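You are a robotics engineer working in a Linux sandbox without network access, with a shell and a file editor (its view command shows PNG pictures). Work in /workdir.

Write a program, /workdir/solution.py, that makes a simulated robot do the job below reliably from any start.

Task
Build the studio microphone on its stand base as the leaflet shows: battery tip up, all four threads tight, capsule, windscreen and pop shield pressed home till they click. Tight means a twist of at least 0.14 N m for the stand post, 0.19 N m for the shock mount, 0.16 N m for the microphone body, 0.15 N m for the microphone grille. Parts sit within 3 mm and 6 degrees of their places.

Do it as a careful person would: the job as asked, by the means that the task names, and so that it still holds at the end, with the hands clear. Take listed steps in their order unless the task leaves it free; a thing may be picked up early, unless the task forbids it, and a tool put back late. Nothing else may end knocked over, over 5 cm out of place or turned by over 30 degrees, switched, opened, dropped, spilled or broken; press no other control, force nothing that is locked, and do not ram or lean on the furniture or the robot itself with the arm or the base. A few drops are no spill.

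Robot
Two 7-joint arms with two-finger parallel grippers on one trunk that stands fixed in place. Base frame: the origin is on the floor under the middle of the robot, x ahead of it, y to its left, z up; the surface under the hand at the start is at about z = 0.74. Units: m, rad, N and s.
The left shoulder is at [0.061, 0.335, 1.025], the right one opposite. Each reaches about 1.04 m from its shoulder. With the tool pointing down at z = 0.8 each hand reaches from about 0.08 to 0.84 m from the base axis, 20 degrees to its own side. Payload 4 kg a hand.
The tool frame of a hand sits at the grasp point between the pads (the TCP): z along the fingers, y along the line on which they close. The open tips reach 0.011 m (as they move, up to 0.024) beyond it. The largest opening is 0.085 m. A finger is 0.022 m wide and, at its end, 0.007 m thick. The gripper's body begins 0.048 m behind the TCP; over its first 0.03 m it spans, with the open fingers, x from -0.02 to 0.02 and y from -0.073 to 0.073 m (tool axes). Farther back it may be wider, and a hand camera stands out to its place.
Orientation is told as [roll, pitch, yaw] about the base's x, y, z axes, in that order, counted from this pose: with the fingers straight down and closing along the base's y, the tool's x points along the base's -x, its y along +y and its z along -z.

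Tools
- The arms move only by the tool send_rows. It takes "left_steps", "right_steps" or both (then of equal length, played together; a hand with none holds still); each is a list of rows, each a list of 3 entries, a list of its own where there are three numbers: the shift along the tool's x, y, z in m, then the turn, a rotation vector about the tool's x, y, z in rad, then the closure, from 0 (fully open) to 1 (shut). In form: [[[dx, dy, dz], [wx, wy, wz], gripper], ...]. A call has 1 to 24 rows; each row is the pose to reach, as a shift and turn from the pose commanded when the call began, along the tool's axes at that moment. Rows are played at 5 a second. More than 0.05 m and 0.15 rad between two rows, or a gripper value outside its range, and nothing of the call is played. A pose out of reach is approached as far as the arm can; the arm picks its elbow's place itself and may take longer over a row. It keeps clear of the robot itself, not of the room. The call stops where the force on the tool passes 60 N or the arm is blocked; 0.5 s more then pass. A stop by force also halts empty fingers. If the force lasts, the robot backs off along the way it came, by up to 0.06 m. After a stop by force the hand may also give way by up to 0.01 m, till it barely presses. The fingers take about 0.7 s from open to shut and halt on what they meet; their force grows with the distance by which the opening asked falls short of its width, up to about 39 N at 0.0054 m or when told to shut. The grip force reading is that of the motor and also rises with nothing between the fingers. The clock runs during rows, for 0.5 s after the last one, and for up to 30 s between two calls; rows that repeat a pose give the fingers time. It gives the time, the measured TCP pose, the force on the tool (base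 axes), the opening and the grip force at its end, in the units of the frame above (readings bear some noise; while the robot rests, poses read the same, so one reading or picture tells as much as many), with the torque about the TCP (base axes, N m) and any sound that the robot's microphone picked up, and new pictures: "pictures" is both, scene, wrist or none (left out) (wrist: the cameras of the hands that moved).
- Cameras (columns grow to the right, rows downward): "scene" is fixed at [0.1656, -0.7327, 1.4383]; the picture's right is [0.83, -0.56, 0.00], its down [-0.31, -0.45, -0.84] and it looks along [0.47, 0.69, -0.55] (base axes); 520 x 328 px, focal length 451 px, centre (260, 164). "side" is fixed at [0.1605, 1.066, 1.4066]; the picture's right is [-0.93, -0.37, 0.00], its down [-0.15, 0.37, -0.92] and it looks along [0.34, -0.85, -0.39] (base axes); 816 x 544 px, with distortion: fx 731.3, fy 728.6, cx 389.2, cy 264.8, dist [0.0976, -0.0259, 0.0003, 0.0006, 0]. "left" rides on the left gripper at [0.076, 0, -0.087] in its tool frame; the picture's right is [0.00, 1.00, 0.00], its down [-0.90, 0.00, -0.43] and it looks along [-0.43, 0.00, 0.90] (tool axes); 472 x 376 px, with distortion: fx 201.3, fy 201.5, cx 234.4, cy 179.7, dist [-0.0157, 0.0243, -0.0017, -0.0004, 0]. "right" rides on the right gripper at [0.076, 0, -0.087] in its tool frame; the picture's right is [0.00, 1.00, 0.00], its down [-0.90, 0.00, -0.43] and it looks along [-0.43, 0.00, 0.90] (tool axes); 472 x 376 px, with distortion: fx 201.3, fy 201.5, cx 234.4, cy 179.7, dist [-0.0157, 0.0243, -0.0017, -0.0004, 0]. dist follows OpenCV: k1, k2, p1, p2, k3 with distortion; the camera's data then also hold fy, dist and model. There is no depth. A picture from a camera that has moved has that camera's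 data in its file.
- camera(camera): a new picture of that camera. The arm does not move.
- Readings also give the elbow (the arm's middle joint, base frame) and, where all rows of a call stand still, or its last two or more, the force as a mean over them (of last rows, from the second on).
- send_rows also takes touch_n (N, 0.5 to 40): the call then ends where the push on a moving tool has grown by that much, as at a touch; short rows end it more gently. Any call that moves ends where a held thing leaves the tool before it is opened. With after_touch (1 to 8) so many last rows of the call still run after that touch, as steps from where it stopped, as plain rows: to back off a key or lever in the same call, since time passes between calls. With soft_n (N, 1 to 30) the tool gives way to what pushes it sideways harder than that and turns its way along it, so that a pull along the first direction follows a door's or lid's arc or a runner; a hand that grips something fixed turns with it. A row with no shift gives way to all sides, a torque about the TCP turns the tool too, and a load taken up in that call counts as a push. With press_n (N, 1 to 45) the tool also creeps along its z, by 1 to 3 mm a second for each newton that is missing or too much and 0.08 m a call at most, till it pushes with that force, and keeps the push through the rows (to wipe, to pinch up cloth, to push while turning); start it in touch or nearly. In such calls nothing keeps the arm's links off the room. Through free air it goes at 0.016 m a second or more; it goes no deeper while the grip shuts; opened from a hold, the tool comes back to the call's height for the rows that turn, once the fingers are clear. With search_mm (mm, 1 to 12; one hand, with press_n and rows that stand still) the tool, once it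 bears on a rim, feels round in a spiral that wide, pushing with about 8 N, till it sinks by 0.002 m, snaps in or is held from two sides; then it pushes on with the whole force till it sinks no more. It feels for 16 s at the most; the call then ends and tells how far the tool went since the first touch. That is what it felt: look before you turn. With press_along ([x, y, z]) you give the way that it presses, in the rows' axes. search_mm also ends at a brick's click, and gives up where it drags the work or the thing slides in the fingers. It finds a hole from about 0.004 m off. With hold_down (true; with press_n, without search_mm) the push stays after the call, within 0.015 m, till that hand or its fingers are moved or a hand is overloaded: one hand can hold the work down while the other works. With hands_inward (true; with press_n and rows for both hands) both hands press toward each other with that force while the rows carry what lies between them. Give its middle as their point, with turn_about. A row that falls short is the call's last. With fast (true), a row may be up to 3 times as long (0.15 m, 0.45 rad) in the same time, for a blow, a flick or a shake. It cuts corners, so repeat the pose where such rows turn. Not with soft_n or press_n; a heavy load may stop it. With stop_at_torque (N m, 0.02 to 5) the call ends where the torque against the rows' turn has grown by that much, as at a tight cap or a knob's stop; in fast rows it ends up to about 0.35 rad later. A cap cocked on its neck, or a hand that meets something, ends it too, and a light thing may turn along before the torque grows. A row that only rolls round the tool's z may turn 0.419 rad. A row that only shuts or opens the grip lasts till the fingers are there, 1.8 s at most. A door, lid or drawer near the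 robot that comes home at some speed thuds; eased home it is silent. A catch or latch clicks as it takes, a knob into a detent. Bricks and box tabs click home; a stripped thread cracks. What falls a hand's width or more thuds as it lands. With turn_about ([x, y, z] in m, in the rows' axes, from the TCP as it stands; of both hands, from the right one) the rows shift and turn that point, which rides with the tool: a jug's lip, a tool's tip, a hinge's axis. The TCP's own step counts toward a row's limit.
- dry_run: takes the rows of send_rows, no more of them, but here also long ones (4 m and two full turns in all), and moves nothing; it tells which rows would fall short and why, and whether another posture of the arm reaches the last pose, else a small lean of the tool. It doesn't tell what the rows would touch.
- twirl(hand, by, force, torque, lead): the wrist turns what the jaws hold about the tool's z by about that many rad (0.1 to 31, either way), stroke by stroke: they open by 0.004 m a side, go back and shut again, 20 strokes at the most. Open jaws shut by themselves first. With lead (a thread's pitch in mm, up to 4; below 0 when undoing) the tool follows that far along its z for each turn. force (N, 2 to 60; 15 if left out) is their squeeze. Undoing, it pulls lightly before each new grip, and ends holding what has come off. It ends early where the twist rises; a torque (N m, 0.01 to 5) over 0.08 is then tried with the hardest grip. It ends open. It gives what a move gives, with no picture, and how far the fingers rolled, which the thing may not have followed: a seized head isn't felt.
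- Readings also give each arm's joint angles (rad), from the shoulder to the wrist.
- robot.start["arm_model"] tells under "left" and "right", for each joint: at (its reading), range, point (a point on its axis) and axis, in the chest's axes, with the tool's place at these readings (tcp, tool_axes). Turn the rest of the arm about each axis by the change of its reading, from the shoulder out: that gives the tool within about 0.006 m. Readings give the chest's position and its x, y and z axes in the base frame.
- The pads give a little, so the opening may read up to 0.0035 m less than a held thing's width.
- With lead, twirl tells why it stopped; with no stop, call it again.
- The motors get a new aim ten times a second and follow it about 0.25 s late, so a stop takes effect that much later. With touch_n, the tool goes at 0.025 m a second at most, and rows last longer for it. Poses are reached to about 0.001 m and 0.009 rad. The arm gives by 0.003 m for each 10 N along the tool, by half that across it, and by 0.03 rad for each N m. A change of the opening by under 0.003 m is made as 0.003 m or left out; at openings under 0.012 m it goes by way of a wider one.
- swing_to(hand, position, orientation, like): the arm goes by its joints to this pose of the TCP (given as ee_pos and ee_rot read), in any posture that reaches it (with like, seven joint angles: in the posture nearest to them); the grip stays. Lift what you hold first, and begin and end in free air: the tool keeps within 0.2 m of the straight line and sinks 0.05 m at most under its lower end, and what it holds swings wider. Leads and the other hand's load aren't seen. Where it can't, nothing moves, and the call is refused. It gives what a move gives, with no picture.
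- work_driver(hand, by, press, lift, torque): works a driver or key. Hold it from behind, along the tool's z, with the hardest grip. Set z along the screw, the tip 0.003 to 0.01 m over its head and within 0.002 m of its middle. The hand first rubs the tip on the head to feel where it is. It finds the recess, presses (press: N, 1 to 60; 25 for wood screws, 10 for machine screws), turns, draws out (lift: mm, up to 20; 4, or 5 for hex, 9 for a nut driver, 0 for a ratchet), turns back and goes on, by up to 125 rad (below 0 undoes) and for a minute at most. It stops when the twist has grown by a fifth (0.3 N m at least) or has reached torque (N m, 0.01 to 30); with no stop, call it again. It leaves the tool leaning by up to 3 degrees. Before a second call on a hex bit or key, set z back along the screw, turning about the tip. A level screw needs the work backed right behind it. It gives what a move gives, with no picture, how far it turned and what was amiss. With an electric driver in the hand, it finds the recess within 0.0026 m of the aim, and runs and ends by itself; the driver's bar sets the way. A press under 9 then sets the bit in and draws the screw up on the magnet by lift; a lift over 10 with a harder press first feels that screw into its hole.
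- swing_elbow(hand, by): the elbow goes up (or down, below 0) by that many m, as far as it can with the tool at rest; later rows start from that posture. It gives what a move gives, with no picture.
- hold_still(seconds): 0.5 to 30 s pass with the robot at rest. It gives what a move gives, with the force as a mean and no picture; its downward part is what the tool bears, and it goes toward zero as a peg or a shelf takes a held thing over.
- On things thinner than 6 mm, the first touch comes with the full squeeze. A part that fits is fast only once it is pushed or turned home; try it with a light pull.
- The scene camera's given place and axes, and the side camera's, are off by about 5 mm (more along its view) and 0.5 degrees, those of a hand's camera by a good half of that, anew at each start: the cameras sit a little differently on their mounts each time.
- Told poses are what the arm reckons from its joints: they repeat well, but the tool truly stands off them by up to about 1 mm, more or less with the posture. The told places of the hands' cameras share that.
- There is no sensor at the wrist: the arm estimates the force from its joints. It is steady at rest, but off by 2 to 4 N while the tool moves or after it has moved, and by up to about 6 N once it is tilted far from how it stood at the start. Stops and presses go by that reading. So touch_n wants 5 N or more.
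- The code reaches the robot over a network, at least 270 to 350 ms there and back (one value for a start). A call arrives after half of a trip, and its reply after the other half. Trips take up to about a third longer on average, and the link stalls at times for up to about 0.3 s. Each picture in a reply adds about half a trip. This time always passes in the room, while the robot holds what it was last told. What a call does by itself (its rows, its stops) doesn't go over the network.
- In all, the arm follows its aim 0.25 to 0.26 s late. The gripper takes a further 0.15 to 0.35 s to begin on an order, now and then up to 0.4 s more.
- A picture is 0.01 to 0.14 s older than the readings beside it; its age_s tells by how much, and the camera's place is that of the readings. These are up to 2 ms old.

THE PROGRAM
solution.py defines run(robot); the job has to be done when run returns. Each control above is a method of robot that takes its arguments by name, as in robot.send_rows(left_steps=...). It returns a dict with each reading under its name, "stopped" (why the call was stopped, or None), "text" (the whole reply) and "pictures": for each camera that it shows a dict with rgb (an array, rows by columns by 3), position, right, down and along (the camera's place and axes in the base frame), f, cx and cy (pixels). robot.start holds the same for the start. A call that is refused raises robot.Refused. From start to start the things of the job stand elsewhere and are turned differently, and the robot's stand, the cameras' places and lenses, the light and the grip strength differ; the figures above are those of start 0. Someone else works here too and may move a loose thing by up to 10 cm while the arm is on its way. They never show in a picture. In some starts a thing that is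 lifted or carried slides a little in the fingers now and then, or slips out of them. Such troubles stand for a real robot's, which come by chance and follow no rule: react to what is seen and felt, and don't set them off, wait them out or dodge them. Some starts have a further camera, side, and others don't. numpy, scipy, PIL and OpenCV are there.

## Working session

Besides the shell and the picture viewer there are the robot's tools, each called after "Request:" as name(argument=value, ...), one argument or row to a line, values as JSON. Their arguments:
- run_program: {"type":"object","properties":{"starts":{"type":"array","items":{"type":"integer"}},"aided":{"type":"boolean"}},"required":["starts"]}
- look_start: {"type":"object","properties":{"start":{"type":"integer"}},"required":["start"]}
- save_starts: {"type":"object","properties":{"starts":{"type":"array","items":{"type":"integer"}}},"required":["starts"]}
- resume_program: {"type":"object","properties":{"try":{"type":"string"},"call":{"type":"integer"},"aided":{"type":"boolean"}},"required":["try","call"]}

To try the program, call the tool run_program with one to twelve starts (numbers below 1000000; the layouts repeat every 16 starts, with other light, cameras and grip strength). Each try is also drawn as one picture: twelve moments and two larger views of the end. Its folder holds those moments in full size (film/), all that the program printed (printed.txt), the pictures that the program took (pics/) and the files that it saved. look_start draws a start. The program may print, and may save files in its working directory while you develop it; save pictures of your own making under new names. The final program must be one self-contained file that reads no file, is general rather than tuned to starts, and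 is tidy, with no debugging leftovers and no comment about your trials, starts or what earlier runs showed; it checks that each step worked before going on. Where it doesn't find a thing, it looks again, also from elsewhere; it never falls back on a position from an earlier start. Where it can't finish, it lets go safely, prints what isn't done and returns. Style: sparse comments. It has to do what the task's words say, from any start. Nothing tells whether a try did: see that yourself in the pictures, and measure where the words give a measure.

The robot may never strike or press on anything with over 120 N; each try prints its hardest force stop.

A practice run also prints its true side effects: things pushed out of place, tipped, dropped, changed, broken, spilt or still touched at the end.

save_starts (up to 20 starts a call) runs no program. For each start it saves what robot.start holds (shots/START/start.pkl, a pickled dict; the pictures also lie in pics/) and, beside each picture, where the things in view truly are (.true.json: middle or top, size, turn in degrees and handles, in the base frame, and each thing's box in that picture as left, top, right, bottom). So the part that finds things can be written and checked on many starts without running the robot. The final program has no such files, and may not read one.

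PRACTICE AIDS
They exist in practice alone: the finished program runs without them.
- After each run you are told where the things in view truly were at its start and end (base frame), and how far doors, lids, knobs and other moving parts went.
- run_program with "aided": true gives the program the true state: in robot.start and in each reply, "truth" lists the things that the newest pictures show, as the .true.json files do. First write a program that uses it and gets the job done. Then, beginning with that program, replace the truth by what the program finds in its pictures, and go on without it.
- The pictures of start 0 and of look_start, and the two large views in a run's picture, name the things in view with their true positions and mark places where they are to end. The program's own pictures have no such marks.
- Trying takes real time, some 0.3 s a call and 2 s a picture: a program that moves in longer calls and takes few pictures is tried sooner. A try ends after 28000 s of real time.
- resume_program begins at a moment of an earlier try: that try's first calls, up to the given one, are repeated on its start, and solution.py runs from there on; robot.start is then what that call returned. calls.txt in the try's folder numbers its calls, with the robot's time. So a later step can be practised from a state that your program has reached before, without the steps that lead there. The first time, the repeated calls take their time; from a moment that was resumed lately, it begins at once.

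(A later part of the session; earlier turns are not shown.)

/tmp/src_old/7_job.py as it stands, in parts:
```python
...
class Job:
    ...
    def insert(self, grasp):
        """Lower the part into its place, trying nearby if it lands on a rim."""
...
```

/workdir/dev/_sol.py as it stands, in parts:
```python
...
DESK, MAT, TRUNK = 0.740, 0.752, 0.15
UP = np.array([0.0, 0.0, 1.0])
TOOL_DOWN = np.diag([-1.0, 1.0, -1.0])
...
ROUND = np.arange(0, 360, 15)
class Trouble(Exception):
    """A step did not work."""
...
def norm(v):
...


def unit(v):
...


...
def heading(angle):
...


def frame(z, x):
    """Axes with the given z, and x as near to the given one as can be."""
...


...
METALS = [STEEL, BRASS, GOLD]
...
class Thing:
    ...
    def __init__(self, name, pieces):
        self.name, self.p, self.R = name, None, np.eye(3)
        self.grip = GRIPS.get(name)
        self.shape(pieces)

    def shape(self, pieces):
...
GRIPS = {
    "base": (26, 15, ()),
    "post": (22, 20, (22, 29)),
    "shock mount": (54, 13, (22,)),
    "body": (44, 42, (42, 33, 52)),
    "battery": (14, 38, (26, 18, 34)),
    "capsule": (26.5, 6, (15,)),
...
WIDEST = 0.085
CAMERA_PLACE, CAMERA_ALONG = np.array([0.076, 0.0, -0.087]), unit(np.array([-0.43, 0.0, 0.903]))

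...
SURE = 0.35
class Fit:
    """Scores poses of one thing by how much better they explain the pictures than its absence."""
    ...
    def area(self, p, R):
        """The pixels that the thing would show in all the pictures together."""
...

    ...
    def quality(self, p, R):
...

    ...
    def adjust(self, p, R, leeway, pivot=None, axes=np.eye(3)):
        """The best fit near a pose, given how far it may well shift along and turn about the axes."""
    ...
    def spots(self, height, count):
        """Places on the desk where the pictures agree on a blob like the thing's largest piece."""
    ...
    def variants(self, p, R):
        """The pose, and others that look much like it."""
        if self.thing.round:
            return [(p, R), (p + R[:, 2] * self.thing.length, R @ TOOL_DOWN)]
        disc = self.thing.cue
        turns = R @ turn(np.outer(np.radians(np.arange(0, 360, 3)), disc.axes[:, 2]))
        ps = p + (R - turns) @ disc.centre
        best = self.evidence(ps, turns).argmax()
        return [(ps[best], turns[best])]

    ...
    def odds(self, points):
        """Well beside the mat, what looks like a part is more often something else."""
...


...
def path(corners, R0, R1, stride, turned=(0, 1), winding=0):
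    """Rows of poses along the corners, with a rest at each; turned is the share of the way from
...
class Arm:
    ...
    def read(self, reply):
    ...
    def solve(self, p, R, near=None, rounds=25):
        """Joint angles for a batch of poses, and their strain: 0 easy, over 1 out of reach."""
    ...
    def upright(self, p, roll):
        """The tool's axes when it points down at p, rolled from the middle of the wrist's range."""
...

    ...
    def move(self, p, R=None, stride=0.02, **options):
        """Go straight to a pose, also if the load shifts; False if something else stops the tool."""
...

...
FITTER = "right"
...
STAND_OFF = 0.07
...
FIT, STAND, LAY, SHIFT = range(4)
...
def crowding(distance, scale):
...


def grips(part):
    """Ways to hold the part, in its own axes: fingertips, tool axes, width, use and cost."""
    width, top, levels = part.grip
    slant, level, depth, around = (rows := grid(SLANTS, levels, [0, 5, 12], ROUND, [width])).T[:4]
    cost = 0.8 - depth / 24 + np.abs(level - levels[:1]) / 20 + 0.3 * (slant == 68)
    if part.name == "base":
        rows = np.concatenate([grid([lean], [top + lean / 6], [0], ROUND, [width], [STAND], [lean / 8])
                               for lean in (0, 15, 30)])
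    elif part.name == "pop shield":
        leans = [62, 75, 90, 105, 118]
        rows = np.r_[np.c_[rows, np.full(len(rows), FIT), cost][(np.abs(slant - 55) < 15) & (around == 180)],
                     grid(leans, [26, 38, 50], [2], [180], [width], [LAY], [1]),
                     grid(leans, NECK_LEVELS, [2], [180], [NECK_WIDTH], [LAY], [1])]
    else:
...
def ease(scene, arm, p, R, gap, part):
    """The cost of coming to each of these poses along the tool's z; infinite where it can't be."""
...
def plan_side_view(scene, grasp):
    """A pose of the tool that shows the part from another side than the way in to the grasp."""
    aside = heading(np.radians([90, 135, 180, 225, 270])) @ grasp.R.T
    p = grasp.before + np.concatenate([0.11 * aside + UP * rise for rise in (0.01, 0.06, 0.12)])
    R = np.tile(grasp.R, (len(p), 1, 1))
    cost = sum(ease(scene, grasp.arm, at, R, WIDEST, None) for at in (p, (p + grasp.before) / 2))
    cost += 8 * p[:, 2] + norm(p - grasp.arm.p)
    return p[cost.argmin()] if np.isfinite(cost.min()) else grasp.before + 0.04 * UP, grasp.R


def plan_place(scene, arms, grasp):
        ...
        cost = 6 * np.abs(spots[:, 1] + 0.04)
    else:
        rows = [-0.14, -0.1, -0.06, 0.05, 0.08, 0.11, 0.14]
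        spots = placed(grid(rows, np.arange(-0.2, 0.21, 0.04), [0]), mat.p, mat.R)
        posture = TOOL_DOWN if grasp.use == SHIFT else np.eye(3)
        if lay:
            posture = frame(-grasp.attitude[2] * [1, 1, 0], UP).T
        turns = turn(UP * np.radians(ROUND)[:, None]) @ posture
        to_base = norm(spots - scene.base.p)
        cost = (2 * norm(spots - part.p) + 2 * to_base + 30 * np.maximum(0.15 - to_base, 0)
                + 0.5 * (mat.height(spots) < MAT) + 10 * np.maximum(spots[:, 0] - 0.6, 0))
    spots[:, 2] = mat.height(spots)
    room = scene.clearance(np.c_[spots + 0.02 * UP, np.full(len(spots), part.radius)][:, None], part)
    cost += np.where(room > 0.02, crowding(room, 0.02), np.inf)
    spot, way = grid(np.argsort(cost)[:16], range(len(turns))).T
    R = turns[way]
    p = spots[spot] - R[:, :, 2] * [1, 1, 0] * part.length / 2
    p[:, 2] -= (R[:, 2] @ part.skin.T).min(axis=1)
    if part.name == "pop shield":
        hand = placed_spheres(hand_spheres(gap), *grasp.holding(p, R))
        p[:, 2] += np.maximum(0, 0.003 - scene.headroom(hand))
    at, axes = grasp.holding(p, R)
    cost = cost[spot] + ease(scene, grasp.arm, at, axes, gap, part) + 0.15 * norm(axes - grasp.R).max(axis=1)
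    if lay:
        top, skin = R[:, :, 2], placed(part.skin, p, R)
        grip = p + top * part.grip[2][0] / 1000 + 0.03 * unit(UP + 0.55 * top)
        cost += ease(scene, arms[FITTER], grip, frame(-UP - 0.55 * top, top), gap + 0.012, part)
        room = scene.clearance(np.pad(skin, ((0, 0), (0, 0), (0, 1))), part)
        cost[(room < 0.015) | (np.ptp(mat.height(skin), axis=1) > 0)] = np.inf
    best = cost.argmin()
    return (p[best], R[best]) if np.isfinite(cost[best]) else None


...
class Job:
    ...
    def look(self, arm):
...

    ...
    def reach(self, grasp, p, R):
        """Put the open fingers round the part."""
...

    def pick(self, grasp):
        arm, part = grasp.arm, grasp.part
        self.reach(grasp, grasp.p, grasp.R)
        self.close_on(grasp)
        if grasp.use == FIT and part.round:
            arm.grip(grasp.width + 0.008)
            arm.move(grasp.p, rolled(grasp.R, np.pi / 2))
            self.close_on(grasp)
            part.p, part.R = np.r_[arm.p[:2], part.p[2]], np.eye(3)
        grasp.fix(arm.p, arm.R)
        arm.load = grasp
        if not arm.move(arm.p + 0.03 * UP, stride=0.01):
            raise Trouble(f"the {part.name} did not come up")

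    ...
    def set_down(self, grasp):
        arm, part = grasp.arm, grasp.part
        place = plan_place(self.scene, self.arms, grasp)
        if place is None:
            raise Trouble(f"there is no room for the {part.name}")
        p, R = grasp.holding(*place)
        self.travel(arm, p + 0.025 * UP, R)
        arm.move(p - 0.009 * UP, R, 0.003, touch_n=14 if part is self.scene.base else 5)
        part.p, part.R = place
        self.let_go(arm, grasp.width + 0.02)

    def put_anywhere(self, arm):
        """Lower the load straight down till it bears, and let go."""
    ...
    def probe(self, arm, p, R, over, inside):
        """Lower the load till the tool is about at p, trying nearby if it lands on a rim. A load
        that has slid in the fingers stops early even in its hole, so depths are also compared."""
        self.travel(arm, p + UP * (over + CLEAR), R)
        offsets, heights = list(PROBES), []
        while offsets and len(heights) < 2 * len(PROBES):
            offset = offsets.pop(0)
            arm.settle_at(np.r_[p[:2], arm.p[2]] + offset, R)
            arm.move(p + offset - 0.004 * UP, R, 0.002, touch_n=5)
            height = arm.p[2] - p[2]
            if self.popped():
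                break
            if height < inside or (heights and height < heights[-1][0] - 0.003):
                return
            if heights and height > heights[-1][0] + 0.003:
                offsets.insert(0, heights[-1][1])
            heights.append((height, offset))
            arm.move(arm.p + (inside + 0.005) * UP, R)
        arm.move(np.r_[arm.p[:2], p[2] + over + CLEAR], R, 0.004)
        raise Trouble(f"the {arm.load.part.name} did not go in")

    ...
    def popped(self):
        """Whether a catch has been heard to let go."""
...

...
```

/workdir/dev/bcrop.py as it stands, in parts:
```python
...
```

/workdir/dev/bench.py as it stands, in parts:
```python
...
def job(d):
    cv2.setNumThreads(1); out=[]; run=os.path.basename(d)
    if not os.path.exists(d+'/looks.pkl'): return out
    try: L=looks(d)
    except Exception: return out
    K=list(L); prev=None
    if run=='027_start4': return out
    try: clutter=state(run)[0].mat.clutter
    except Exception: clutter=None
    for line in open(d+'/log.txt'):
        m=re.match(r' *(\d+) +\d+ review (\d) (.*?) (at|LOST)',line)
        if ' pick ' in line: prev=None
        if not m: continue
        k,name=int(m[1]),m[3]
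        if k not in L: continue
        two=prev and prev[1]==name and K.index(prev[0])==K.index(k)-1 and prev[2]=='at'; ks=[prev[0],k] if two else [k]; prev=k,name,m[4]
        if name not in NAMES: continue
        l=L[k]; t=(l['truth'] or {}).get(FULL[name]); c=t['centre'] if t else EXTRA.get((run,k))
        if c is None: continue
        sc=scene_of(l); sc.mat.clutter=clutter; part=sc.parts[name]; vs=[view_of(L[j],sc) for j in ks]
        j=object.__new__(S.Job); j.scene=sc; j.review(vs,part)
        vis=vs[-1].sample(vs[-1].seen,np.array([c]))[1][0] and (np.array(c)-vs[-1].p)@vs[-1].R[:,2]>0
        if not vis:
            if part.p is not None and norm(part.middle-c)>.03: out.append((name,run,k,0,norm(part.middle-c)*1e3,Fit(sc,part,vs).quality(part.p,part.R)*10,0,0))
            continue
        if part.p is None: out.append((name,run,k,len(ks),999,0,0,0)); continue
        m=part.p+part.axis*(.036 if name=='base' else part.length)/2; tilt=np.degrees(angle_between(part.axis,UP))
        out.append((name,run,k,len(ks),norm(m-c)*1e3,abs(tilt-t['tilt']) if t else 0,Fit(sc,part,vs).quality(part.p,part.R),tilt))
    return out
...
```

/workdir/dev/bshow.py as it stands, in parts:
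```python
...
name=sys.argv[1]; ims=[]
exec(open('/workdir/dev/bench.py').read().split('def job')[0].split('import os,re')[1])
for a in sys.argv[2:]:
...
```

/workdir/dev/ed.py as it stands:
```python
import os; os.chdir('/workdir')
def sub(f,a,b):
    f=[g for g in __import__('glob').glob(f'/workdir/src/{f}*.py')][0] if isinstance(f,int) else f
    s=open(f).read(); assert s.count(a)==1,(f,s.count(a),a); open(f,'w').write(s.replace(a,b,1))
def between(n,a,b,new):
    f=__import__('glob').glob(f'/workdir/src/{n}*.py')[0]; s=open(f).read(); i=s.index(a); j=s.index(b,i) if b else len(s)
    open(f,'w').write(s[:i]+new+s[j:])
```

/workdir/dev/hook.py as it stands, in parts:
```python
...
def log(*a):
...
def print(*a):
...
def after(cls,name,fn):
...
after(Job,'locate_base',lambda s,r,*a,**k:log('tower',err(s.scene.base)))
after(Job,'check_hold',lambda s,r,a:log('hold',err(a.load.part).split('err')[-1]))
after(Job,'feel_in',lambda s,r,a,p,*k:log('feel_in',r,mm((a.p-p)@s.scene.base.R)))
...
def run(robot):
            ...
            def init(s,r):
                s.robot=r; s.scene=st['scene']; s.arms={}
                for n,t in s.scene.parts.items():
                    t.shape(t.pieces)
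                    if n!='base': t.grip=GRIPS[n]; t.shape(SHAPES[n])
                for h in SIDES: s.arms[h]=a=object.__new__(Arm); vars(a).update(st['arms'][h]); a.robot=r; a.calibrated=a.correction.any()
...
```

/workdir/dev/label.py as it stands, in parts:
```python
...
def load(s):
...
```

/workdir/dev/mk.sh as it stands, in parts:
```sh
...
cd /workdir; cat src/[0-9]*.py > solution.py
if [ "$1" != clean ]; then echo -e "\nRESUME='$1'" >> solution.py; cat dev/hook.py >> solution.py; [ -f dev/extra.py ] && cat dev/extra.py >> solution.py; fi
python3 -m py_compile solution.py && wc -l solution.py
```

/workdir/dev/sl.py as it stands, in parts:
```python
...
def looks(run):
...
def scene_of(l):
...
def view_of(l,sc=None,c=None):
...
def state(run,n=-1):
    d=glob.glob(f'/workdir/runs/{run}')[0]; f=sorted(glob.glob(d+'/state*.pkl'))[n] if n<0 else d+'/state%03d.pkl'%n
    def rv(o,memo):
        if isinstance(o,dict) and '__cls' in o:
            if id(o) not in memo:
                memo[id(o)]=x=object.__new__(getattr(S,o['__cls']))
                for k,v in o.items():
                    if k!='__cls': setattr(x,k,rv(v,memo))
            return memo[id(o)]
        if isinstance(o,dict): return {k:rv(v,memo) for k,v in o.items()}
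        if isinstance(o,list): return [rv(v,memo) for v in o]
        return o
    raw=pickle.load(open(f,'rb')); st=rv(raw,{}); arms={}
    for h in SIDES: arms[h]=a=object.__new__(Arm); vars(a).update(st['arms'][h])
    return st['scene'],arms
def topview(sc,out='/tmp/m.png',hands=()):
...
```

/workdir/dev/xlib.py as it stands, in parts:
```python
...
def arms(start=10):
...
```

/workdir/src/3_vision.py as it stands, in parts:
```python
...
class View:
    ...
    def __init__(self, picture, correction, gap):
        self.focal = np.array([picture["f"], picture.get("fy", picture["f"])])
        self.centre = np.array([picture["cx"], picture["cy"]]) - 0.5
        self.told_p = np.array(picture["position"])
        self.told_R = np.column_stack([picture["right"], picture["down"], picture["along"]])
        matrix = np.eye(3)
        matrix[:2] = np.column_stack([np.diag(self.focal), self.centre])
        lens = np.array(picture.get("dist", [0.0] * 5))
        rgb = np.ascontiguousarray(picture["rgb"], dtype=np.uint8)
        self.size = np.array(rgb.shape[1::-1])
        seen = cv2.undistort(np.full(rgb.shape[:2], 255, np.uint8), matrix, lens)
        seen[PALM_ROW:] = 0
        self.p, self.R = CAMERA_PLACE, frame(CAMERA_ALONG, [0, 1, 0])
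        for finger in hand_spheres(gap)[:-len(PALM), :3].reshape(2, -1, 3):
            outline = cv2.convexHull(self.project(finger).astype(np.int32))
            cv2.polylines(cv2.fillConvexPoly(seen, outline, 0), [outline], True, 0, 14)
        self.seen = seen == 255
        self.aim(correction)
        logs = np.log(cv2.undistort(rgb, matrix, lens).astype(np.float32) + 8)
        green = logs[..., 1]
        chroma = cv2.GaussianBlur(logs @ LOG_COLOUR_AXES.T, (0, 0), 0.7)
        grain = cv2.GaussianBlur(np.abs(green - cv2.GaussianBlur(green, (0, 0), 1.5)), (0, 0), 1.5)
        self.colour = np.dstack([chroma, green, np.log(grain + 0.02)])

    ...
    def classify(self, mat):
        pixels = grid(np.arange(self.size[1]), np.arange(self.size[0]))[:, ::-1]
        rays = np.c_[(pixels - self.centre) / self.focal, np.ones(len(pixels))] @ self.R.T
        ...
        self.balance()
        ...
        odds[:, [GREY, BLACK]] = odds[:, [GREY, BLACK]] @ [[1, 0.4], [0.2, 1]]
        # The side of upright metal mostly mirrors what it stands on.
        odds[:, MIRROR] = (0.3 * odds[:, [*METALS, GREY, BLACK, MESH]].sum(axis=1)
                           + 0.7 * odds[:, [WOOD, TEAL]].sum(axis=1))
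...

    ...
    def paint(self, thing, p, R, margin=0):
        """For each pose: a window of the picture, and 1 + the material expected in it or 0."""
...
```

View /tmp/m.png

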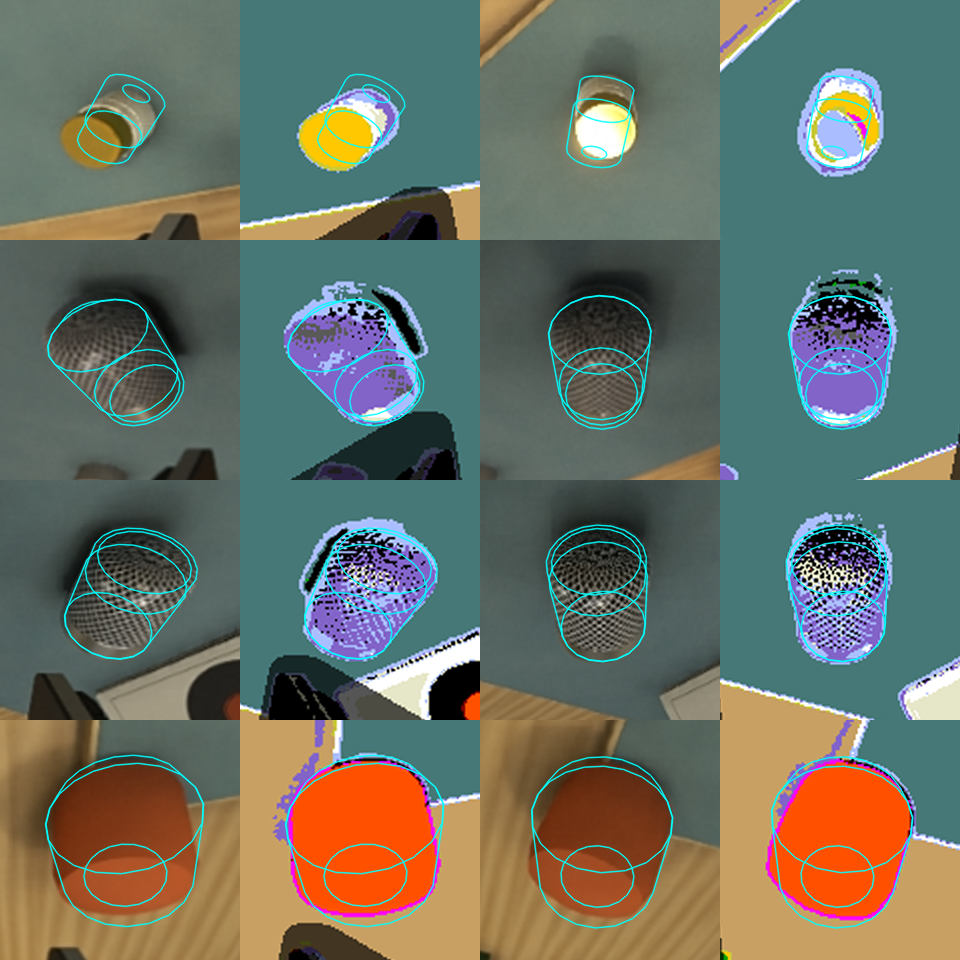

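```bash
cd /workdir; export OMP_NUM_THREADS=1 OPENBLAS_NUM_THREADS=1; cat > /tmp/a.py <<'EOF'
import sys; sys.path.insert(0,'/workdir/dev')
from sl import *
np.set_printoptions(precision=2,suppress=True,linewidth=200)
X=[]
for d in sorted(glob.glob('/workdir/runs/031*')+glob.glob('/workdir/runs/036*')):
    L=looks(d); K=list(L)
    for line in open(d+'/log.txt'):
        if ' review 2 grille' in line and 'tilt 90' in line:
            k=int(line.split()[0]); l=L[k]; sc=scene_of(l); v=view_of(l,sc); t=sc.parts['grille']
            (w,lab),=v.paint(t,t.p[None],t.R[None]); m=cv2.erode(np.uint8(lab==1+MESH),np.ones((7,7)))>0; m&=v.seen[w]
            if m.sum()<50: continue
            c=v.colour[w][m]; cl=np.bincount(v.odds[w][m][:,:-1].argmax(1),minlength=14)/m.sum()
            print(d[-7:],m.sum(),'mean',c.mean(0),'sd',c.std(0),'mesh %.2f black %.2f grey %.2f steel %.2f paper %.2f'%(cl[MESH],cl[BLACK],cl[GREY],cl[STEEL],cl[PAPER])); X.append(c[v.odds[w][m][:,MESH]<np.log(.15)]); break
X=np.concatenate(X); print(len(X),X.mean(0),X.std(0))
for sel in (X[:,3]>-2,X[:,3]<=-2): print(sel.mean(),X[sel].mean(0),X[sel].std(0))
EOF
python3 /tmp/a.py
```

```text
start17 1824 mean [ 0.03 -0.03  4.42 -2.02] sd [0.03 0.02 0.35 0.24] mesh 0.76 black 0.16 grey 0.05 steel 0.03 paper 0.00
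start19 1834 mean [ 0.18 -0.02  4.31 -2.45] sd [0.14 0.02 0.35 0.31] mesh 0.71 black 0.07 grey 0.00 steel 0.20 paper 0.00
start20 1811 mean [ 0.06 -0.03  4.52 -2.5 ] sd [0.04 0.02 0.31 0.23] mesh 0.64 black 0.18 grey 0.05 steel 0.13 paper 0.00
start24 2101 mean [ 0.03 -0.03  4.35 -1.71] sd [0.03 0.02 0.35 0.19] mesh 0.72 black 0.20 grey 0.01 steel 0.06 paper 0.00
start28 1919 mean [ 0.02 -0.02  4.58 -1.29] sd [0.02 0.01 0.37 0.2 ] mesh 0.55 black 0.09 grey 0.00 steel 0.35 paper 0.00
start30 1800 mean [ 0.02 -0.02  4.36 -2.29] sd [0.03 0.03 0.31 0.18] mesh 0.68 black 0.17 grey 0.14 steel 0.01 paper 0.00
start34 1825 mean [ 0.06 -0.05  4.26 -0.95] sd [0.05 0.03 0.56 0.23] mesh 0.30 black 0.33 grey 0.00 steel 0.23 paper 0.15
start37 1871 mean [ 0.08 -0.05  3.9  -1.93] sd [0.06 0.03 0.82 0.48] mesh 0.14 black 0.49 grey 0.04 steel 0.18 paper 0.04
start39 1943 mean [ 0.1  -0.03  4.39 -2.49] sd [0.1  0.01 0.29 0.22] mesh 0.74 black 0.01 grey 0.06 steel 0.18 paper 0.00
_start4 2099 mean [ 0.05 -0.04  4.51 -1.4 ] sd [0.05 0.02 0.42 0.33] mesh 0.44 black 0.17 grey 0.00 steel 0.25 paper 0.11
tart100 1955 mean [ 0.04 -0.04  4.5  -1.43] sd [0.05 0.03 0.41 0.54] mesh 0.48 black 0.17 grey 0.00 steel 0.23 paper 0.05
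tart101 2073 mean [ 0.1  -0.04  3.89 -2.51] sd [0.06 0.04 0.77 0.43] mesh 0.14 black 0.51 grey 0.05 steel 0.17 paper 0.03
tart102 1156 mean [ 0.05 -0.01  4.56 -1.85] sd [0.01 0.01 0.2  0.2 ] mesh 0.93 black 0.04 grey 0.00 steel 0.02 paper 0.00
tart103 1825 mean [ 0.15 -0.03  4.32 -1.74] sd [0.11 0.01 0.36 0.22] mesh 0.46 black 0.12 grey 0.00 steel 0.37 paper 0.04
tart104 1882 mean [ 0.03 -0.03  4.39 -1.63] sd [0.02 0.02 0.35 0.17] mesh 0.73 black 0.17 grey 0.00 steel 0.09 paper 0.00
tart106 1888 mean [ 0.06 -0.03  4.38 -1.43] sd [0.04 0.02 0.32 0.2 ] mesh 0.50 black 0.18 grey 0.00 steel 0.28 paper 0.04
tart108 1906 mean [ 0.02 -0.02  4.68 -1.98] sd [0.02 0.01 0.21 0.22] mesh 0.82 black 0.01 grey 0.00 steel 0.17 paper 0.00
tart110 1708 mean [ 0.05 -0.02  4.34 -2.48] sd [0.03 0.03 0.32 0.2 ] mesh 0.54 black 0.18 grey 0.28 steel 0.00 paper 0.00
7141 [ 0.09 -0.04  3.88 -1.9 ] [0.09 0.05 0.67 0.66]
0.5328385380198851 [ 0.09 -0.05  3.84 -1.38] [0.08 0.04 0.67 0.37]
0.4671614619801148 [ 0.09 -0.04  3.94 -2.49] [0.09 0.05 0.66 0.35]
```

```bash
cd /workdir; export OMP_NUM_THREADS=1 OPENBLAS_NUM_THREADS=1; python3 - <<'EOF'
import sys; sys.path.insert(0,'dev')
from ed import *
# flips against the belief at the next pick
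sub('dev/bench.py',"        out.append((name,run,k,len(ks),norm(m-c)*1e3,abs(tilt-t['tilt']) if t else 0,","""        nk=min([x for x in PICKS if x>k]+[10**6]); kk=max(x for x in K if x<nk); ref=L[kk]['parts'].get(name); dt=abs(tilt-t['tilt']) if t else 0
        if dt<12 and 45<tilt<135 and ref and ref[0] is not None and ref[1][:,2]@part.axis<-.5: dt=181
        out.append((name,run,k,len(ks),norm(m-c)*1e3,dt,""")
sub('dev/bench.py',"    if run=='027_start4'","    PICKS=[int(l.split()[0]) for l in open(d+'/log.txt') if ' pick ' in l]\n    if run=='027_start4'")
EOF
python3 dev/bench.py grille 023 027 031 032 | cut -c1-330
python3 - <<'EOF'
import sys; sys.path.insert(0,'dev')
from ed import *
sub(3,'''        # The side of upright metal mostly mirrors what it stands on.
''','''        odds[:, MESH] += 0.2 * odds[:, [BLACK, STEEL]].sum(axis=1)
        odds[np.ix_(self.glare.ravel(), METALS)] = 1
''')
sub(3,'''        logs = np.log(cv2.undistort(rgb, matrix, lens).astype(np.float32) + 8)
''','''        rgb = cv2.undistort(rgb, matrix, lens)
        self.glare = rgb[..., :2].min(axis=2) > 245
        logs = np.log(rgb.astype(np.float32) + 8)
''')
EOF
python3 dev/bench.py grille,capsule 023 027 031 032 | cut -c1-330
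```

```text
grille      1v n=67 med 1.8 p90 5.5 qmed 2.5 bad 8: 23.5/534:6,1 27.14/599:8,181 27.6/349:3,181 31.17/490:8,1 31.20/404:6,1 31.37/387:7,181 31.4/385:10,1 32.37/418:7,181
grille      2v n=78 med 1.5 p90 4.8 qmed 2.5 bad 10: 23.2/523:7,181 23.5/536:7,1 23.9/480:6,181 27.14/601:7,181 27.21/380:5,181 27.6/351:3,181 31.17/492:6,1 31.25/444:3,181 31.34/390:6,181 32.25/474:4,181
grille      1v n=67 med 1.6 p90 3.8 qmed 2.8 bad 4: 23.8/361:6,181 31.17/490:6,1 31.37/387:7,181 31.4/385:7,1
grille      2v n=78 med 1.4 p90 2.6 qmed 2.8 bad 1: 27.6/351:3,181
capsule     1v n=73 med 1.5 p90 2.8 qmed 2.5 bad 0: 
capsule     2v n=75 med 1.3 p90 2.3 qmed 2.6 bad 0: 
```

```bash
cd /workdir; export OMP_NUM_THREADS=1 OPENBLAS_NUM_THREADS=1; grep -n "grille" runs/027_start6/log.txt | sed -n 2,9p | cut -c1-120; python3 dev/bcrop.py grille:27.6/351 grille:31.37/389 grille:23.8/363 
```

```text
88:342 1149 == step grille
90:349 1168 review 1 grille at (648.9 -66.3 773.4) tilt 90 err (-1.1 -1.3 -0.6) dtilt 1 q 2.6 
91:351 1173 review 2 grille at (651.3 -67.3 773.4) tilt 90 err (1.3 -2.3 -0.6) dtilt 1 q 2.5 
92:352 1177 pick grille r L a120 lean 30 m12 cost 4.5
94:361 1197 set grille (512.8 -79.3 773.4)
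95:364 1208 review 1 grille at (531.3 -97.0 773.4) tilt 90 err (-0.7 1.0 -0.6) dtilt 1 q 2.9 
96:366 1212 review 2 grille at (531.2 -98.0 773.4) tilt 90 err (-0.8 0.0 -0.6) dtilt 1 q 2.9 
97:367 1216 pick grille r S a62 lean 28 m12 cost 2.0
grille 27.6/351 ([0.65, -0.065, 0.774], 89) found [ 0.651 -0.067  0.773] 90 2.62 2Traceback (most recent call last):
  File "/workdir/dev/bcrop.py", line 5, in <module>
    name,a=a.split(':'); name=name.replace('_',' '); r,k=a.split('/'); run='0'+r.replace('.','_start'); k=int(k); L=looks('/workdir/runs/'+run); K=list(L); l=L[k]; sc=scene_of(l)
                                                                                                                                                              ~^^^
KeyError: 389
```

View /tmp/m.png

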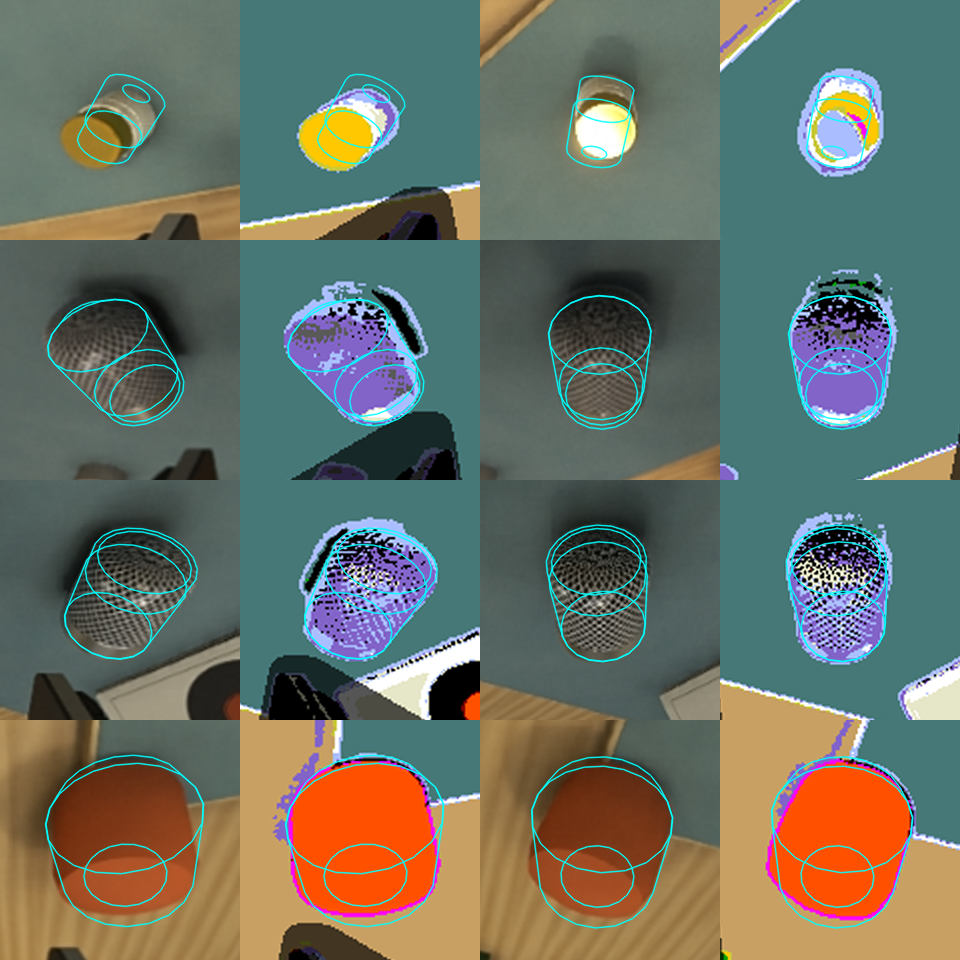

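```bash
cd /workdir; export OMP_NUM_THREADS=1 OPENBLAS_NUM_THREADS=1; k1=$(grep "review 2 grille" runs/031_start37/log.txt | head -1 | awk '{print $1}'); k2=$(grep "review 2 grille" runs/023_start8/log.txt | head -1 | awk '{print $1}'); python3 dev/bcrop.py grille:27.6/351 grille:31.37/$k1 grille:23.8/$k2
```

```text
grille 27.6/351 ([0.65, -0.065, 0.774], 89) found [ 0.651 -0.067  0.773] 90 2.62 2
grille 31.37/370 ([0.466, -0.309, 0.768], 180) found [ 0.466 -0.307  0.768] 180 1.51 2
grille 23.8/363 ([0.616, -0.232, 0.774], 89) found [ 0.614 -0.233  0.773] 90 2.9 2
```

View /tmp/m.png

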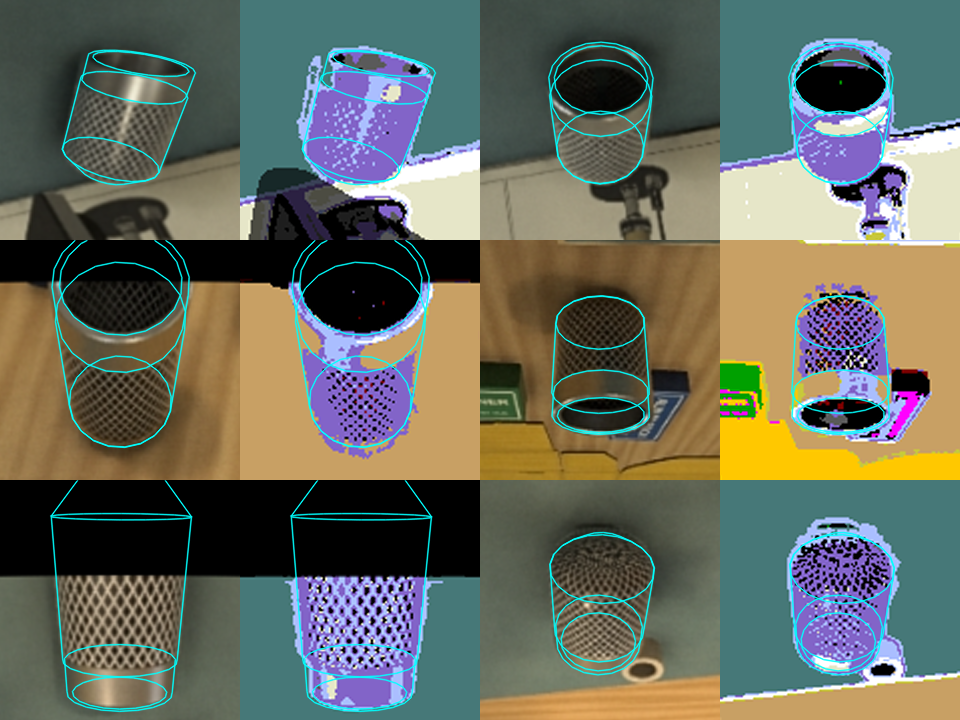

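```bash
cd /workdir; export OMP_NUM_THREADS=1 OPENBLAS_NUM_THREADS=1; python3 - <<'EOF'
import glob,re,collections
c=collections.Counter(); 
for d in glob.glob('/workdir/runs/03[126]*'):
    L=open(d+'/log.txt').read().split('\n'); step=None
    for i,l in enumerate(L):
        if '== step' in l: step=l.split('step ')[1]
        if ' hold ' in l:
            seg=[]
            for m in L[i+1:]:
                if 'twirl' in m or 'felt' in m or 'PRINT' in m or 'press' in m: break
                if 'touch at' in m: seg.append(float(m.split('touch at ')[1].split()[0]))
            c[step,len(seg)]+=1
print(sorted(c.items()))
EOF
python3 - <<'EOF'
import sys; sys.path.insert(0,'dev')
from ed import *
sub(1,"CAMERA_PLACE, CAMERA_ALONG = np.array([0.076, 0.0, -0.087]), unit(np.array([-0.43, 0.0, 0.903]))","CAMERA_PLACE, CAMERA_AXES = np.array([0.076, 0.0, -0.087]), frame(np.array([-0.43, 0.0, 0.903]), [0, 1, 0])")
sub(3,"CAMERA_PLACE, frame(CAMERA_ALONG, [0, 1, 0])","CAMERA_PLACE, CAMERA_AXES")
sub(1,'"battery": (14, 38, (26, 18, 34))','"battery": (14, 28, (26, 18, 34))')
sub(6,'''    cost += 8 * p[:, 2] + norm(p - grasp.arm.p)
''','''    _, down, ahead = (((grasp.part.middle - p) @ grasp.R - CAMERA_PLACE) @ CAMERA_AXES).T
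    cost += 8 * p[:, 2] + norm(p - grasp.arm.p) + 6 * np.maximum(np.abs(down / ahead + 0.1) - 0.45, 0)
''')
sub(6,'''    cost = 0.8 - depth / 24 + np.abs(level - levels[:1]) / 20 + 0.3 * (slant == 68)
''','''    bite = depth * np.sin(np.radians(slant)) + 11 * np.abs(np.cos(np.radians(slant)))
    cost = crowding(bite, 2) + 0.5 - depth / 40 + np.abs(level - levels[:1]) / 20
''')
sub(6,'''        to_base = norm(spots - scene.base.p)
        cost = (2 * norm(spots - part.p) + 2 * to_base + 30 * np.maximum(0.15 - to_base, 0)
                + 0.5 * (mat.height(spots) < MAT) + 10 * np.maximum(spots[:, 0] - 0.6, 0))
''','''        to_base, fitter = norm(spots - scene.base.p), arms[FITTER]
        strain = fitter.solve(spots + (STAND_OFF + 0.06) * UP, fitter.upright(spots, 0))[1]
        cost = (2 * norm(spots - part.p) + 2 * to_base + 30 * np.maximum(0.15 - to_base, 0)
                + 1.5 * (mat.height(spots) < MAT) + crowding(0.9 - strain, 0.25))
        cost += sum(2 * (norm(spots - earlier) < 0.05) for earlier in part.stood)
''')
sub(6,"cost += ease(scene, arms[FITTER], grip,","cost += ease(scene, fitter, grip,")
sub(1,"        self.grip = GRIPS.get(name)\n","        self.grip, self.stood = GRIPS.get(name), []\n")
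sub(7,'''        part.p, part.R = place
        self.let_go''','''        part.p, part.R = place
        if grasp.use == STAND:
            part.stood.append(part.p)
        self.let_go''')
sub(7,'''    def pick(self, grasp):
        arm, part = grasp.arm, grasp.part
        self.reach(grasp, grasp.p, grasp.R)
''','''    def is_there(self, grasp):
        """With the open fingers in place: whether the part is still between them."""
        part = grasp.part
        fit = Fit(self.scene, part, [self.look(grasp.arm)])
        p, R = fit.adjust(part.p, part.R, [0.006, 0.006, 0, 0, 0, 0])
        return fit.area(p, R) < 500 or (fit.quality(p, R) > SURE / 2 and norm(p - part.p) < 0.012)

    def pick(self, grasp):
        arm, part = grasp.arm, grasp.part
        self.reach(grasp, grasp.p, grasp.R)
        if not self.is_there(grasp):
            raise Trouble(f"the {part.name} is no longer where it was")
''')
sub(7,'''            arm.move(p + offset - 0.004 * UP, R, 0.002, touch_n=5)
            height = arm.p[2] - p[2]
            if self.popped():
                break
''','''            bears = not arm.move(p + offset - 0.004 * UP, R, 0.002, touch_n=5)
            if arm.p[2] - p[2] > inside:
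                bears = not arm.move(p + offset - 0.004 * UP, R, 0.002, touch_n=5)
            height = arm.p[2] - p[2]
            if self.popped() or not (bears or arm.load.soft):
                break
''')
sub(4,'''        if self.thing.round:
            return [(p, R), (p + R[:, 2] * self.thing.length, R @ TOOL_DOWN)]
        disc = self.thing.cue
''','''        thing, disc = self.thing, self.thing.cue
        if thing.round:
            turns = [R, R @ TOOL_DOWN]
            if thing.length < 2 * thing.radius:
                turns += [np.eye(3), TOOL_DOWN, *frame(heading(np.radians(ROUND[::4])), -UP)]
            return [(p + (R - turned)[:, 2] * thing.length / 2, turned) for turned in turns]
''')
sub('dev/hook.py',"after(Job,'check_hold'","""def _there(s,g):
    part=g.part; v=s.look(g.arm); fit=Fit(s.scene,part,[v]); p,R=fit.adjust(part.p,part.R,[.006,.006,0,0,0,0])
    log('there',fit.area(p,R),'q %.2f'%fit.quality(p,R),'d %.1f'%(norm(p-part.p)*1e3)); s.look=lambda arm:v
    try: return _is(s,g)
    finally: del s.look
_is=Job.is_there; Job.is_there=_there
after(Job,'check_hold'""")
sub('dev/hook.py',"                    t.shape(t.pieces)\n","                    t.shape(t.pieces); t.stood=getattr(t,'stood',[])\n")
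sub('dev/sl.py',"    return st['scene'],arms","    for t in st['scene'].parts.values(): t.stood=getattr(t,'stood',[])\n    return st['scene'],arms")
EOF
grep -n "CAMERA_ALONG" -r src dev/*.py | grep -v _sol; cat dev/mock.py | head -120
```

```text
[(('battery', 1), 1), (('battery', 2), 21), (('battery', 3), 1), (('battery', 4), 2), (('body', 1), 19), (('body', 2), 1), (('body', 3), 4), (('capsule', 1), 1), (('capsule', 2), 20), (('capsule', 3), 1), (('capsule', 4), 1), (('capsule', 5), 1), (('grille', 1), 18), (('grille', 3), 3), (('grille', 4), 1), (('grille', 5), 2), (('pop shield', 1), 25), (('post', 1), 22), (('post', 3), 2), (('post', 6), 1), (('shock mount', 1), 16), (('shock mount', 2), 1), (('shock mount', 3), 4), (('shock mount', 4), 1), (('shock mount', 5), 1), (('shock mount', 6), 1), (('shock mount', 11), 1), (('windscreen', 2), 23), (('windscreen', 3), 1)]
dev/mock.py:103:        s.n+=1; a=s.arms[camera]; C=a.R@frame(CAMERA_ALONG,[0,1,0]); pic=dict(position=a.p+a.R@CAMERA_PLACE,right=C[:,0],down=C[:,1],along=C[:,2],f=201.3,cx=234.4,cy=179.7,rgb=np.zeros((376,472,3),np.uint8),truth=copy.deepcopy([(t.pieces,t.p,t.R) for t in s.sc.things()],{id(t.pieces):t.pieces for t in s.sc.things()}))
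"""kinematic mock: python3 dev/mock.py first last [slip_prob] [n_moved] ; ideal label pictures"""
from sl import *
import copy, traceback, builtins, os
class Refused(Exception): pass
def mat_of(s):
    f=f'/workdir/dev/mat{s}.pkl'
    if not os.path.exists(f): m=REALMAT(views(s)); pickle.dump((m.p,m.R),open(f,'wb'))
    m=object.__new__(REALMAT); m.p,m.R=pickle.load(open(f,'rb')); m.leaflet_normal=np.array([-np.cos(LEAFLET_LEAN),0,np.sin(LEAFLET_LEAN)]); return m
REALMAT=S.Mat
class Mock:
    Refused=Refused
    def __init__(s,seed,slip=0,moved=0):
        s.rng=np.random.default_rng(seed); L=seed%16; s.slip=slip; s.notes=[]; s.n=0
        s.start=pickle.load(open(f'/workdir/shots/{L}/start.pkl','rb')); mat=mat_of(L); S.Mat=lambda v:mat
        s.sc=sc=Scene(); sc.find_mat(None); s.arms={h:Arm(s,h) for h in SIDES}; s.held={}; s.snapped=set()
        for n,(p,R) in pickle.load(open(f'/workdir/dev/fit{L}.pkl','rb')).items(): sc.parts[n].p,sc.parts[n].R=p,R
        sh=sc.parts['pop shield']; sh.p,sh.R=sc.holder.p,sc.holder.R
        for t in sc.parts.values():
            if t is not sh: s.rest(t)
        for n in s.rng.choice([n for n in SHAPES if n!='pop shield'],moved,replace=False): s.throw(sc.parts[n],.1,False)
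    def note(s,*a):
        t=' '.join(map(str,a))
        if not s.notes or s.notes[-1].split(':',1)[1][:13]!=t[:13]: s.notes.append('%d:%s'%(s.n,t))
    def rest(s,t):
        R=t.R; m=t.middle
        if t.round: R=frame(R[:,2],UP+[.01,.003,0])
        st=R[:,np.abs(R[2]).argmax()]; R=turn(swing(st*np.sign(st[2]),UP))@R
        t.R=R; t.p=Fit(s.sc,t,[]).settle(m-R[:,2]*t.length/2,R) if 0 else Fit.settle(types.SimpleNamespace(thing=t,scene=s.sc),m-R[:,2]*t.length/2,R)
    def throw(s,t,far,tumble):
        m0,R0=t.middle,t.R
        for k in range(400):
            R=R0
            if tumble and t.name!='base': R=frame(heading(s.rng.uniform(0,7)),-UP) if s.rng.random()<.75 or not t.round else [np.eye(3),TOOL_DOWN][s.rng.integers(2)]
            t.R=R; t.p=m0+heading(s.rng.uniform(0,7))*far*(1+k/100)*s.rng.random()**.5-R[:,2]*t.length/2; s.rest(t)
            sk=placed(t.skin,t.p,t.R); loc=s.sc.mat.local(sk)
            if s.sc.clearance(np.pad(sk,((0,0),(0,1))),t)>.001 and loc[:,0].min()>DESK_EDGE and np.abs(loc[:,1]).max()<.4 and (np.ptp(s.sc.height(sk,t))==0): return
    def reply(s,stopped=None,text=''):
        o={'stopped':stopped,'text':text}
        for h,a in s.arms.items():
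            o.update({h+'_ee_pos':a.p,h+'_ee_rot':Rotation.from_matrix(a.R@TOOL_DOWN).as_euler('xyz'),h+'_joint angles':a.q,h+'_finger_gap':a.gap,h+'_ft_force':np.zeros(3),h+'_ft_torque':np.zeros(3)})
        return o
    def at_seat(s,t):
        if t.name=='base' or s.sc.base not in s.sc.fitted: return None
        for p in [s.sc.seat(t)[0]]+[s.sc.holder.p]*(not t.round):
            if norm((t.p-p)[:2])<.004 and t.axis[2]>.99: return t.p[2]-p[2]
    def bump(s,a):
        t=s.held.get(a.hand,[None])[0]; sp=placed_spheres(hand_spheres(a.gap),a.p,a.R); out=[('hand-desk',s.sc.headroom(sp)),('hand-wall',(s.sc.from_walls(sp[:,:3])-sp[:,3]).min()+.004)]
        out+=[('hand-'+o.name,(o.distance(sp[:,:3])-sp[:,3]).min()) for o in s.sc.things(t)]
        if t:
            sk=placed(t.skin,t.p,t.R); d=s.at_seat(t); out+=[(t.name+'-desk',(sk[:,2]-s.sc.mat.height(sk)).min()+.0003)]
            out+=[('seat',d)] if d is not None else [(t.name+'-'+o.name,o.distance(sk).min()) for o in s.sc.things(t)]
        return min(out,key=lambda o:o[1])
    def goto(s,a,p,R):
        a.p,a.R=p,R
        if a.hand in s.held: t,o,A=s.held[a.hand]; t.p,t.R=p+R@o,R@A
    def release(s,a):
        t=s.held.pop(a.hand)[0]; d=s.at_seat(t)
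        if d is not None and d<.01:
            if t.round or norm(t.p-s.sc.holder.p)>.02: t.p,t.R=s.sc.seat(t); s.sc.join(t)
            else: t.p,t.R=s.sc.holder.p,s.sc.holder.R
        else:
            z=t.middle[2]; s.rest(t)
            if z-t.middle[2]>.012: s.note('dropped',t.name); s.throw(t,.05,True)
            if t.name=='base' and t not in s.sc.fitted: s.sc.fitted.append(t)
    def fingers(s,a,want):
        if want>a.gap+1e-4:
            if a.hand in s.held: s.release(a)
        elif a.hand in s.held: return
        elif want<a.gap-1e-3:
            for t in s.sc.parts.values():
                for w in(.05,None):
                    w=w or np.ptp(y); loc=grid(np.linspace(-.011,.011,5),np.arange(-a.gap/2,a.gap/2,.0005),tip_reach(w)-np.array([0,.004,.01,.02,.03])); y=loc[t.distance(placed(loc,a.p,a.R))<0,1]
                    if len(y)<2: break
                if len(y)>1 and np.ptp(y)>want:
                    t.p=t.p+-a.R[:,1]*(y.max()+y.min())/2; s.held[a.hand]=t,(t.p-a.p)@a.R,a.R.T@t.R; a.gap=np.ptp(y); return
        a.gap=want
    def send_rows(s,touch_n=None,press_n=None,search_mm=None,press_along=None,**kw):
        s.n+=1; (k,rows),=kw.items(); a=s.arms[k[:-6]]; p0,R0=a.p,a.R; assert 0<len(rows)<=24; ls,lt=np.zeros(3),np.eye(3); stop=None; text=''
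        if press_n:
            t=s.held.get(a.hand,[None])[0]
            if search_mm and t:
                for p in(s.sc.seat(t)[0],s.sc.holder.p):
                    if norm((p-t.p)[:2])<.006: s.goto(a,a.p+p-t.p,a.R)
            return s.reply(None,'heard: snap'*(press_n>12))
        for sh,tu,g in rows:
            if norm(np.array(sh)-ls)>.05 or Rotation.from_matrix(lt.T@turn(tu)).magnitude()>.15: raise Refused('row too long')
            ls,lt=np.array(sh),turn(tu); p,R=p0+R0@sh,R0@turn(tu); s.fingers(a,WIDEST*(1-g)); pa=a.p; d0=s.bump(a)[1] if touch_n else 0
            for f in np.linspace(0,1,int(norm(p-pa)/.001)+2)[1:] if touch_n else [1]:
                s.goto(a,pa+f*(p-pa),R); w,d=s.bump(a)
                if touch_n and d<min(0,d0)-.0003: stop='touch'; break
                if d<-.003: s.note('HIT',w,'%.0f'%(d*1e3),'in','>'.join(f.name for f in traceback.extract_stack() if f.filename.endswith('_sol.py') and f.name not in('run','attempt','advance','play','drive')))
            if stop: break
            if a.hand in s.held and not touch_n and s.rng.random()<s.slip*norm(p-pa):
                t=s.held.pop(a.hand)[0]; s.throw(t,.08,True); a.gap=0; stop='left the tool'; break
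        q,st=a.solve(a.p[None],a.R[None]); a.q=q[0]
        if st[0]>1.7: s.note('STRAIN %.1f'%st[0])
        return s.reply(stop,text)
    def twirl(s,hand,**kw):
        s.n+=1; a=s.arms[hand]; s.fingers(a,min(a.gap+.02,WIDEST)); return s.reply('twist')
    def swing_to(s,hand,like,**kw): s.arms[hand].q=np.array(like); return s.reply()
    def swing_elbow(s,hand,by): a=s.arms[hand]; a.q=a.solve(a.p[None],a.R[None])[0][0]; return s.reply()
    def camera(s,camera):
        s.n+=1; a=s.arms[camera]; C=a.R@frame(CAMERA_ALONG,[0,1,0]); pic=dict(position=a.p+a.R@CAMERA_PLACE,right=C[:,0],down=C[:,1],along=C[:,2],f=201.3,cx=234.4,cy=179.7,rgb=np.zeros((376,472,3),np.uint8),truth=copy.deepcopy([(t.pieces,t.p,t.R) for t in s.sc.things()],{id(t.pieces):t.pieces for t in s.sc.things()}))
        return {'pictures':{camera:pic},'text':''}
_vi=View.__init__
def vinit(v,pic,c,gap): _vi(v,pic,c,gap); v.truth=pic.get('truth')
def classify(v,mat):
    pix=grid(np.arange(v.size[1]),np.arange(v.size[0]))[:,::-1]; v.ground=mat.backdrop(v.p,np.c_[(pix-v.centre)/v.focal,np.ones(len(pix))]@v.R.T).reshape(v.seen.shape)
    lab=v.ground.copy(); keep=v.p,v.R; v.p,v.R=v.told_p,v.told_R
    for pieces,p,R in sorted(v.truth,key=lambda t:-norm(t[1]-v.p)):
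        (w,l),=v.paint(Thing('',pieces),p[None],R[None]); lab[w][l>0]=l[l>0]-1
    v.p,v.R=keep; T=np.eye(MIRROR+1)*.6+.01; T[np.ix_(METALS,METALS)]+=.05; T[[GREY,BLACK],[BLACK,GREY]]=.25; T[[WOOD,TEAL],MIRROR]=.45; T[[*METALS,GREY,BLACK,MESH],MIRROR]=.25; T[MIRROR,[WOOD,TEAL,STEEL]]=.2; T[[STEEL,MESH],[MESH,STEEL]]=.2
    v.odds=np.log(T+.02).astype(np.float32)[lab]
View.__init__=vinit; View.classify=classify
def only_shield(r,j):
    T=r.sc; b=T.base; b.p=T.mat.p+T.mat.R@[-.125,r.rng.choice([-.04,-.04,-.1,.04]),0]; b.p[2]=DESK; b.R=turn(UP*(SOCKET_HEADING-r.rng.uniform(0,.45))); T.fitted.append(b)
    for n in list(SEATS)[:-1]: T.join(T.parts[n])
    sh=T.parts['pop shield']; f=r.rng.random(); sh.p=sh.p*f+(1-f)*T.seat(sh)[0]; r.throw(sh,.12,True)
    j.scene=copy.deepcopy(T); j.scene.parts['pop shield'].p=None
    for a in j.arms.values(): a.calibrated=True
```

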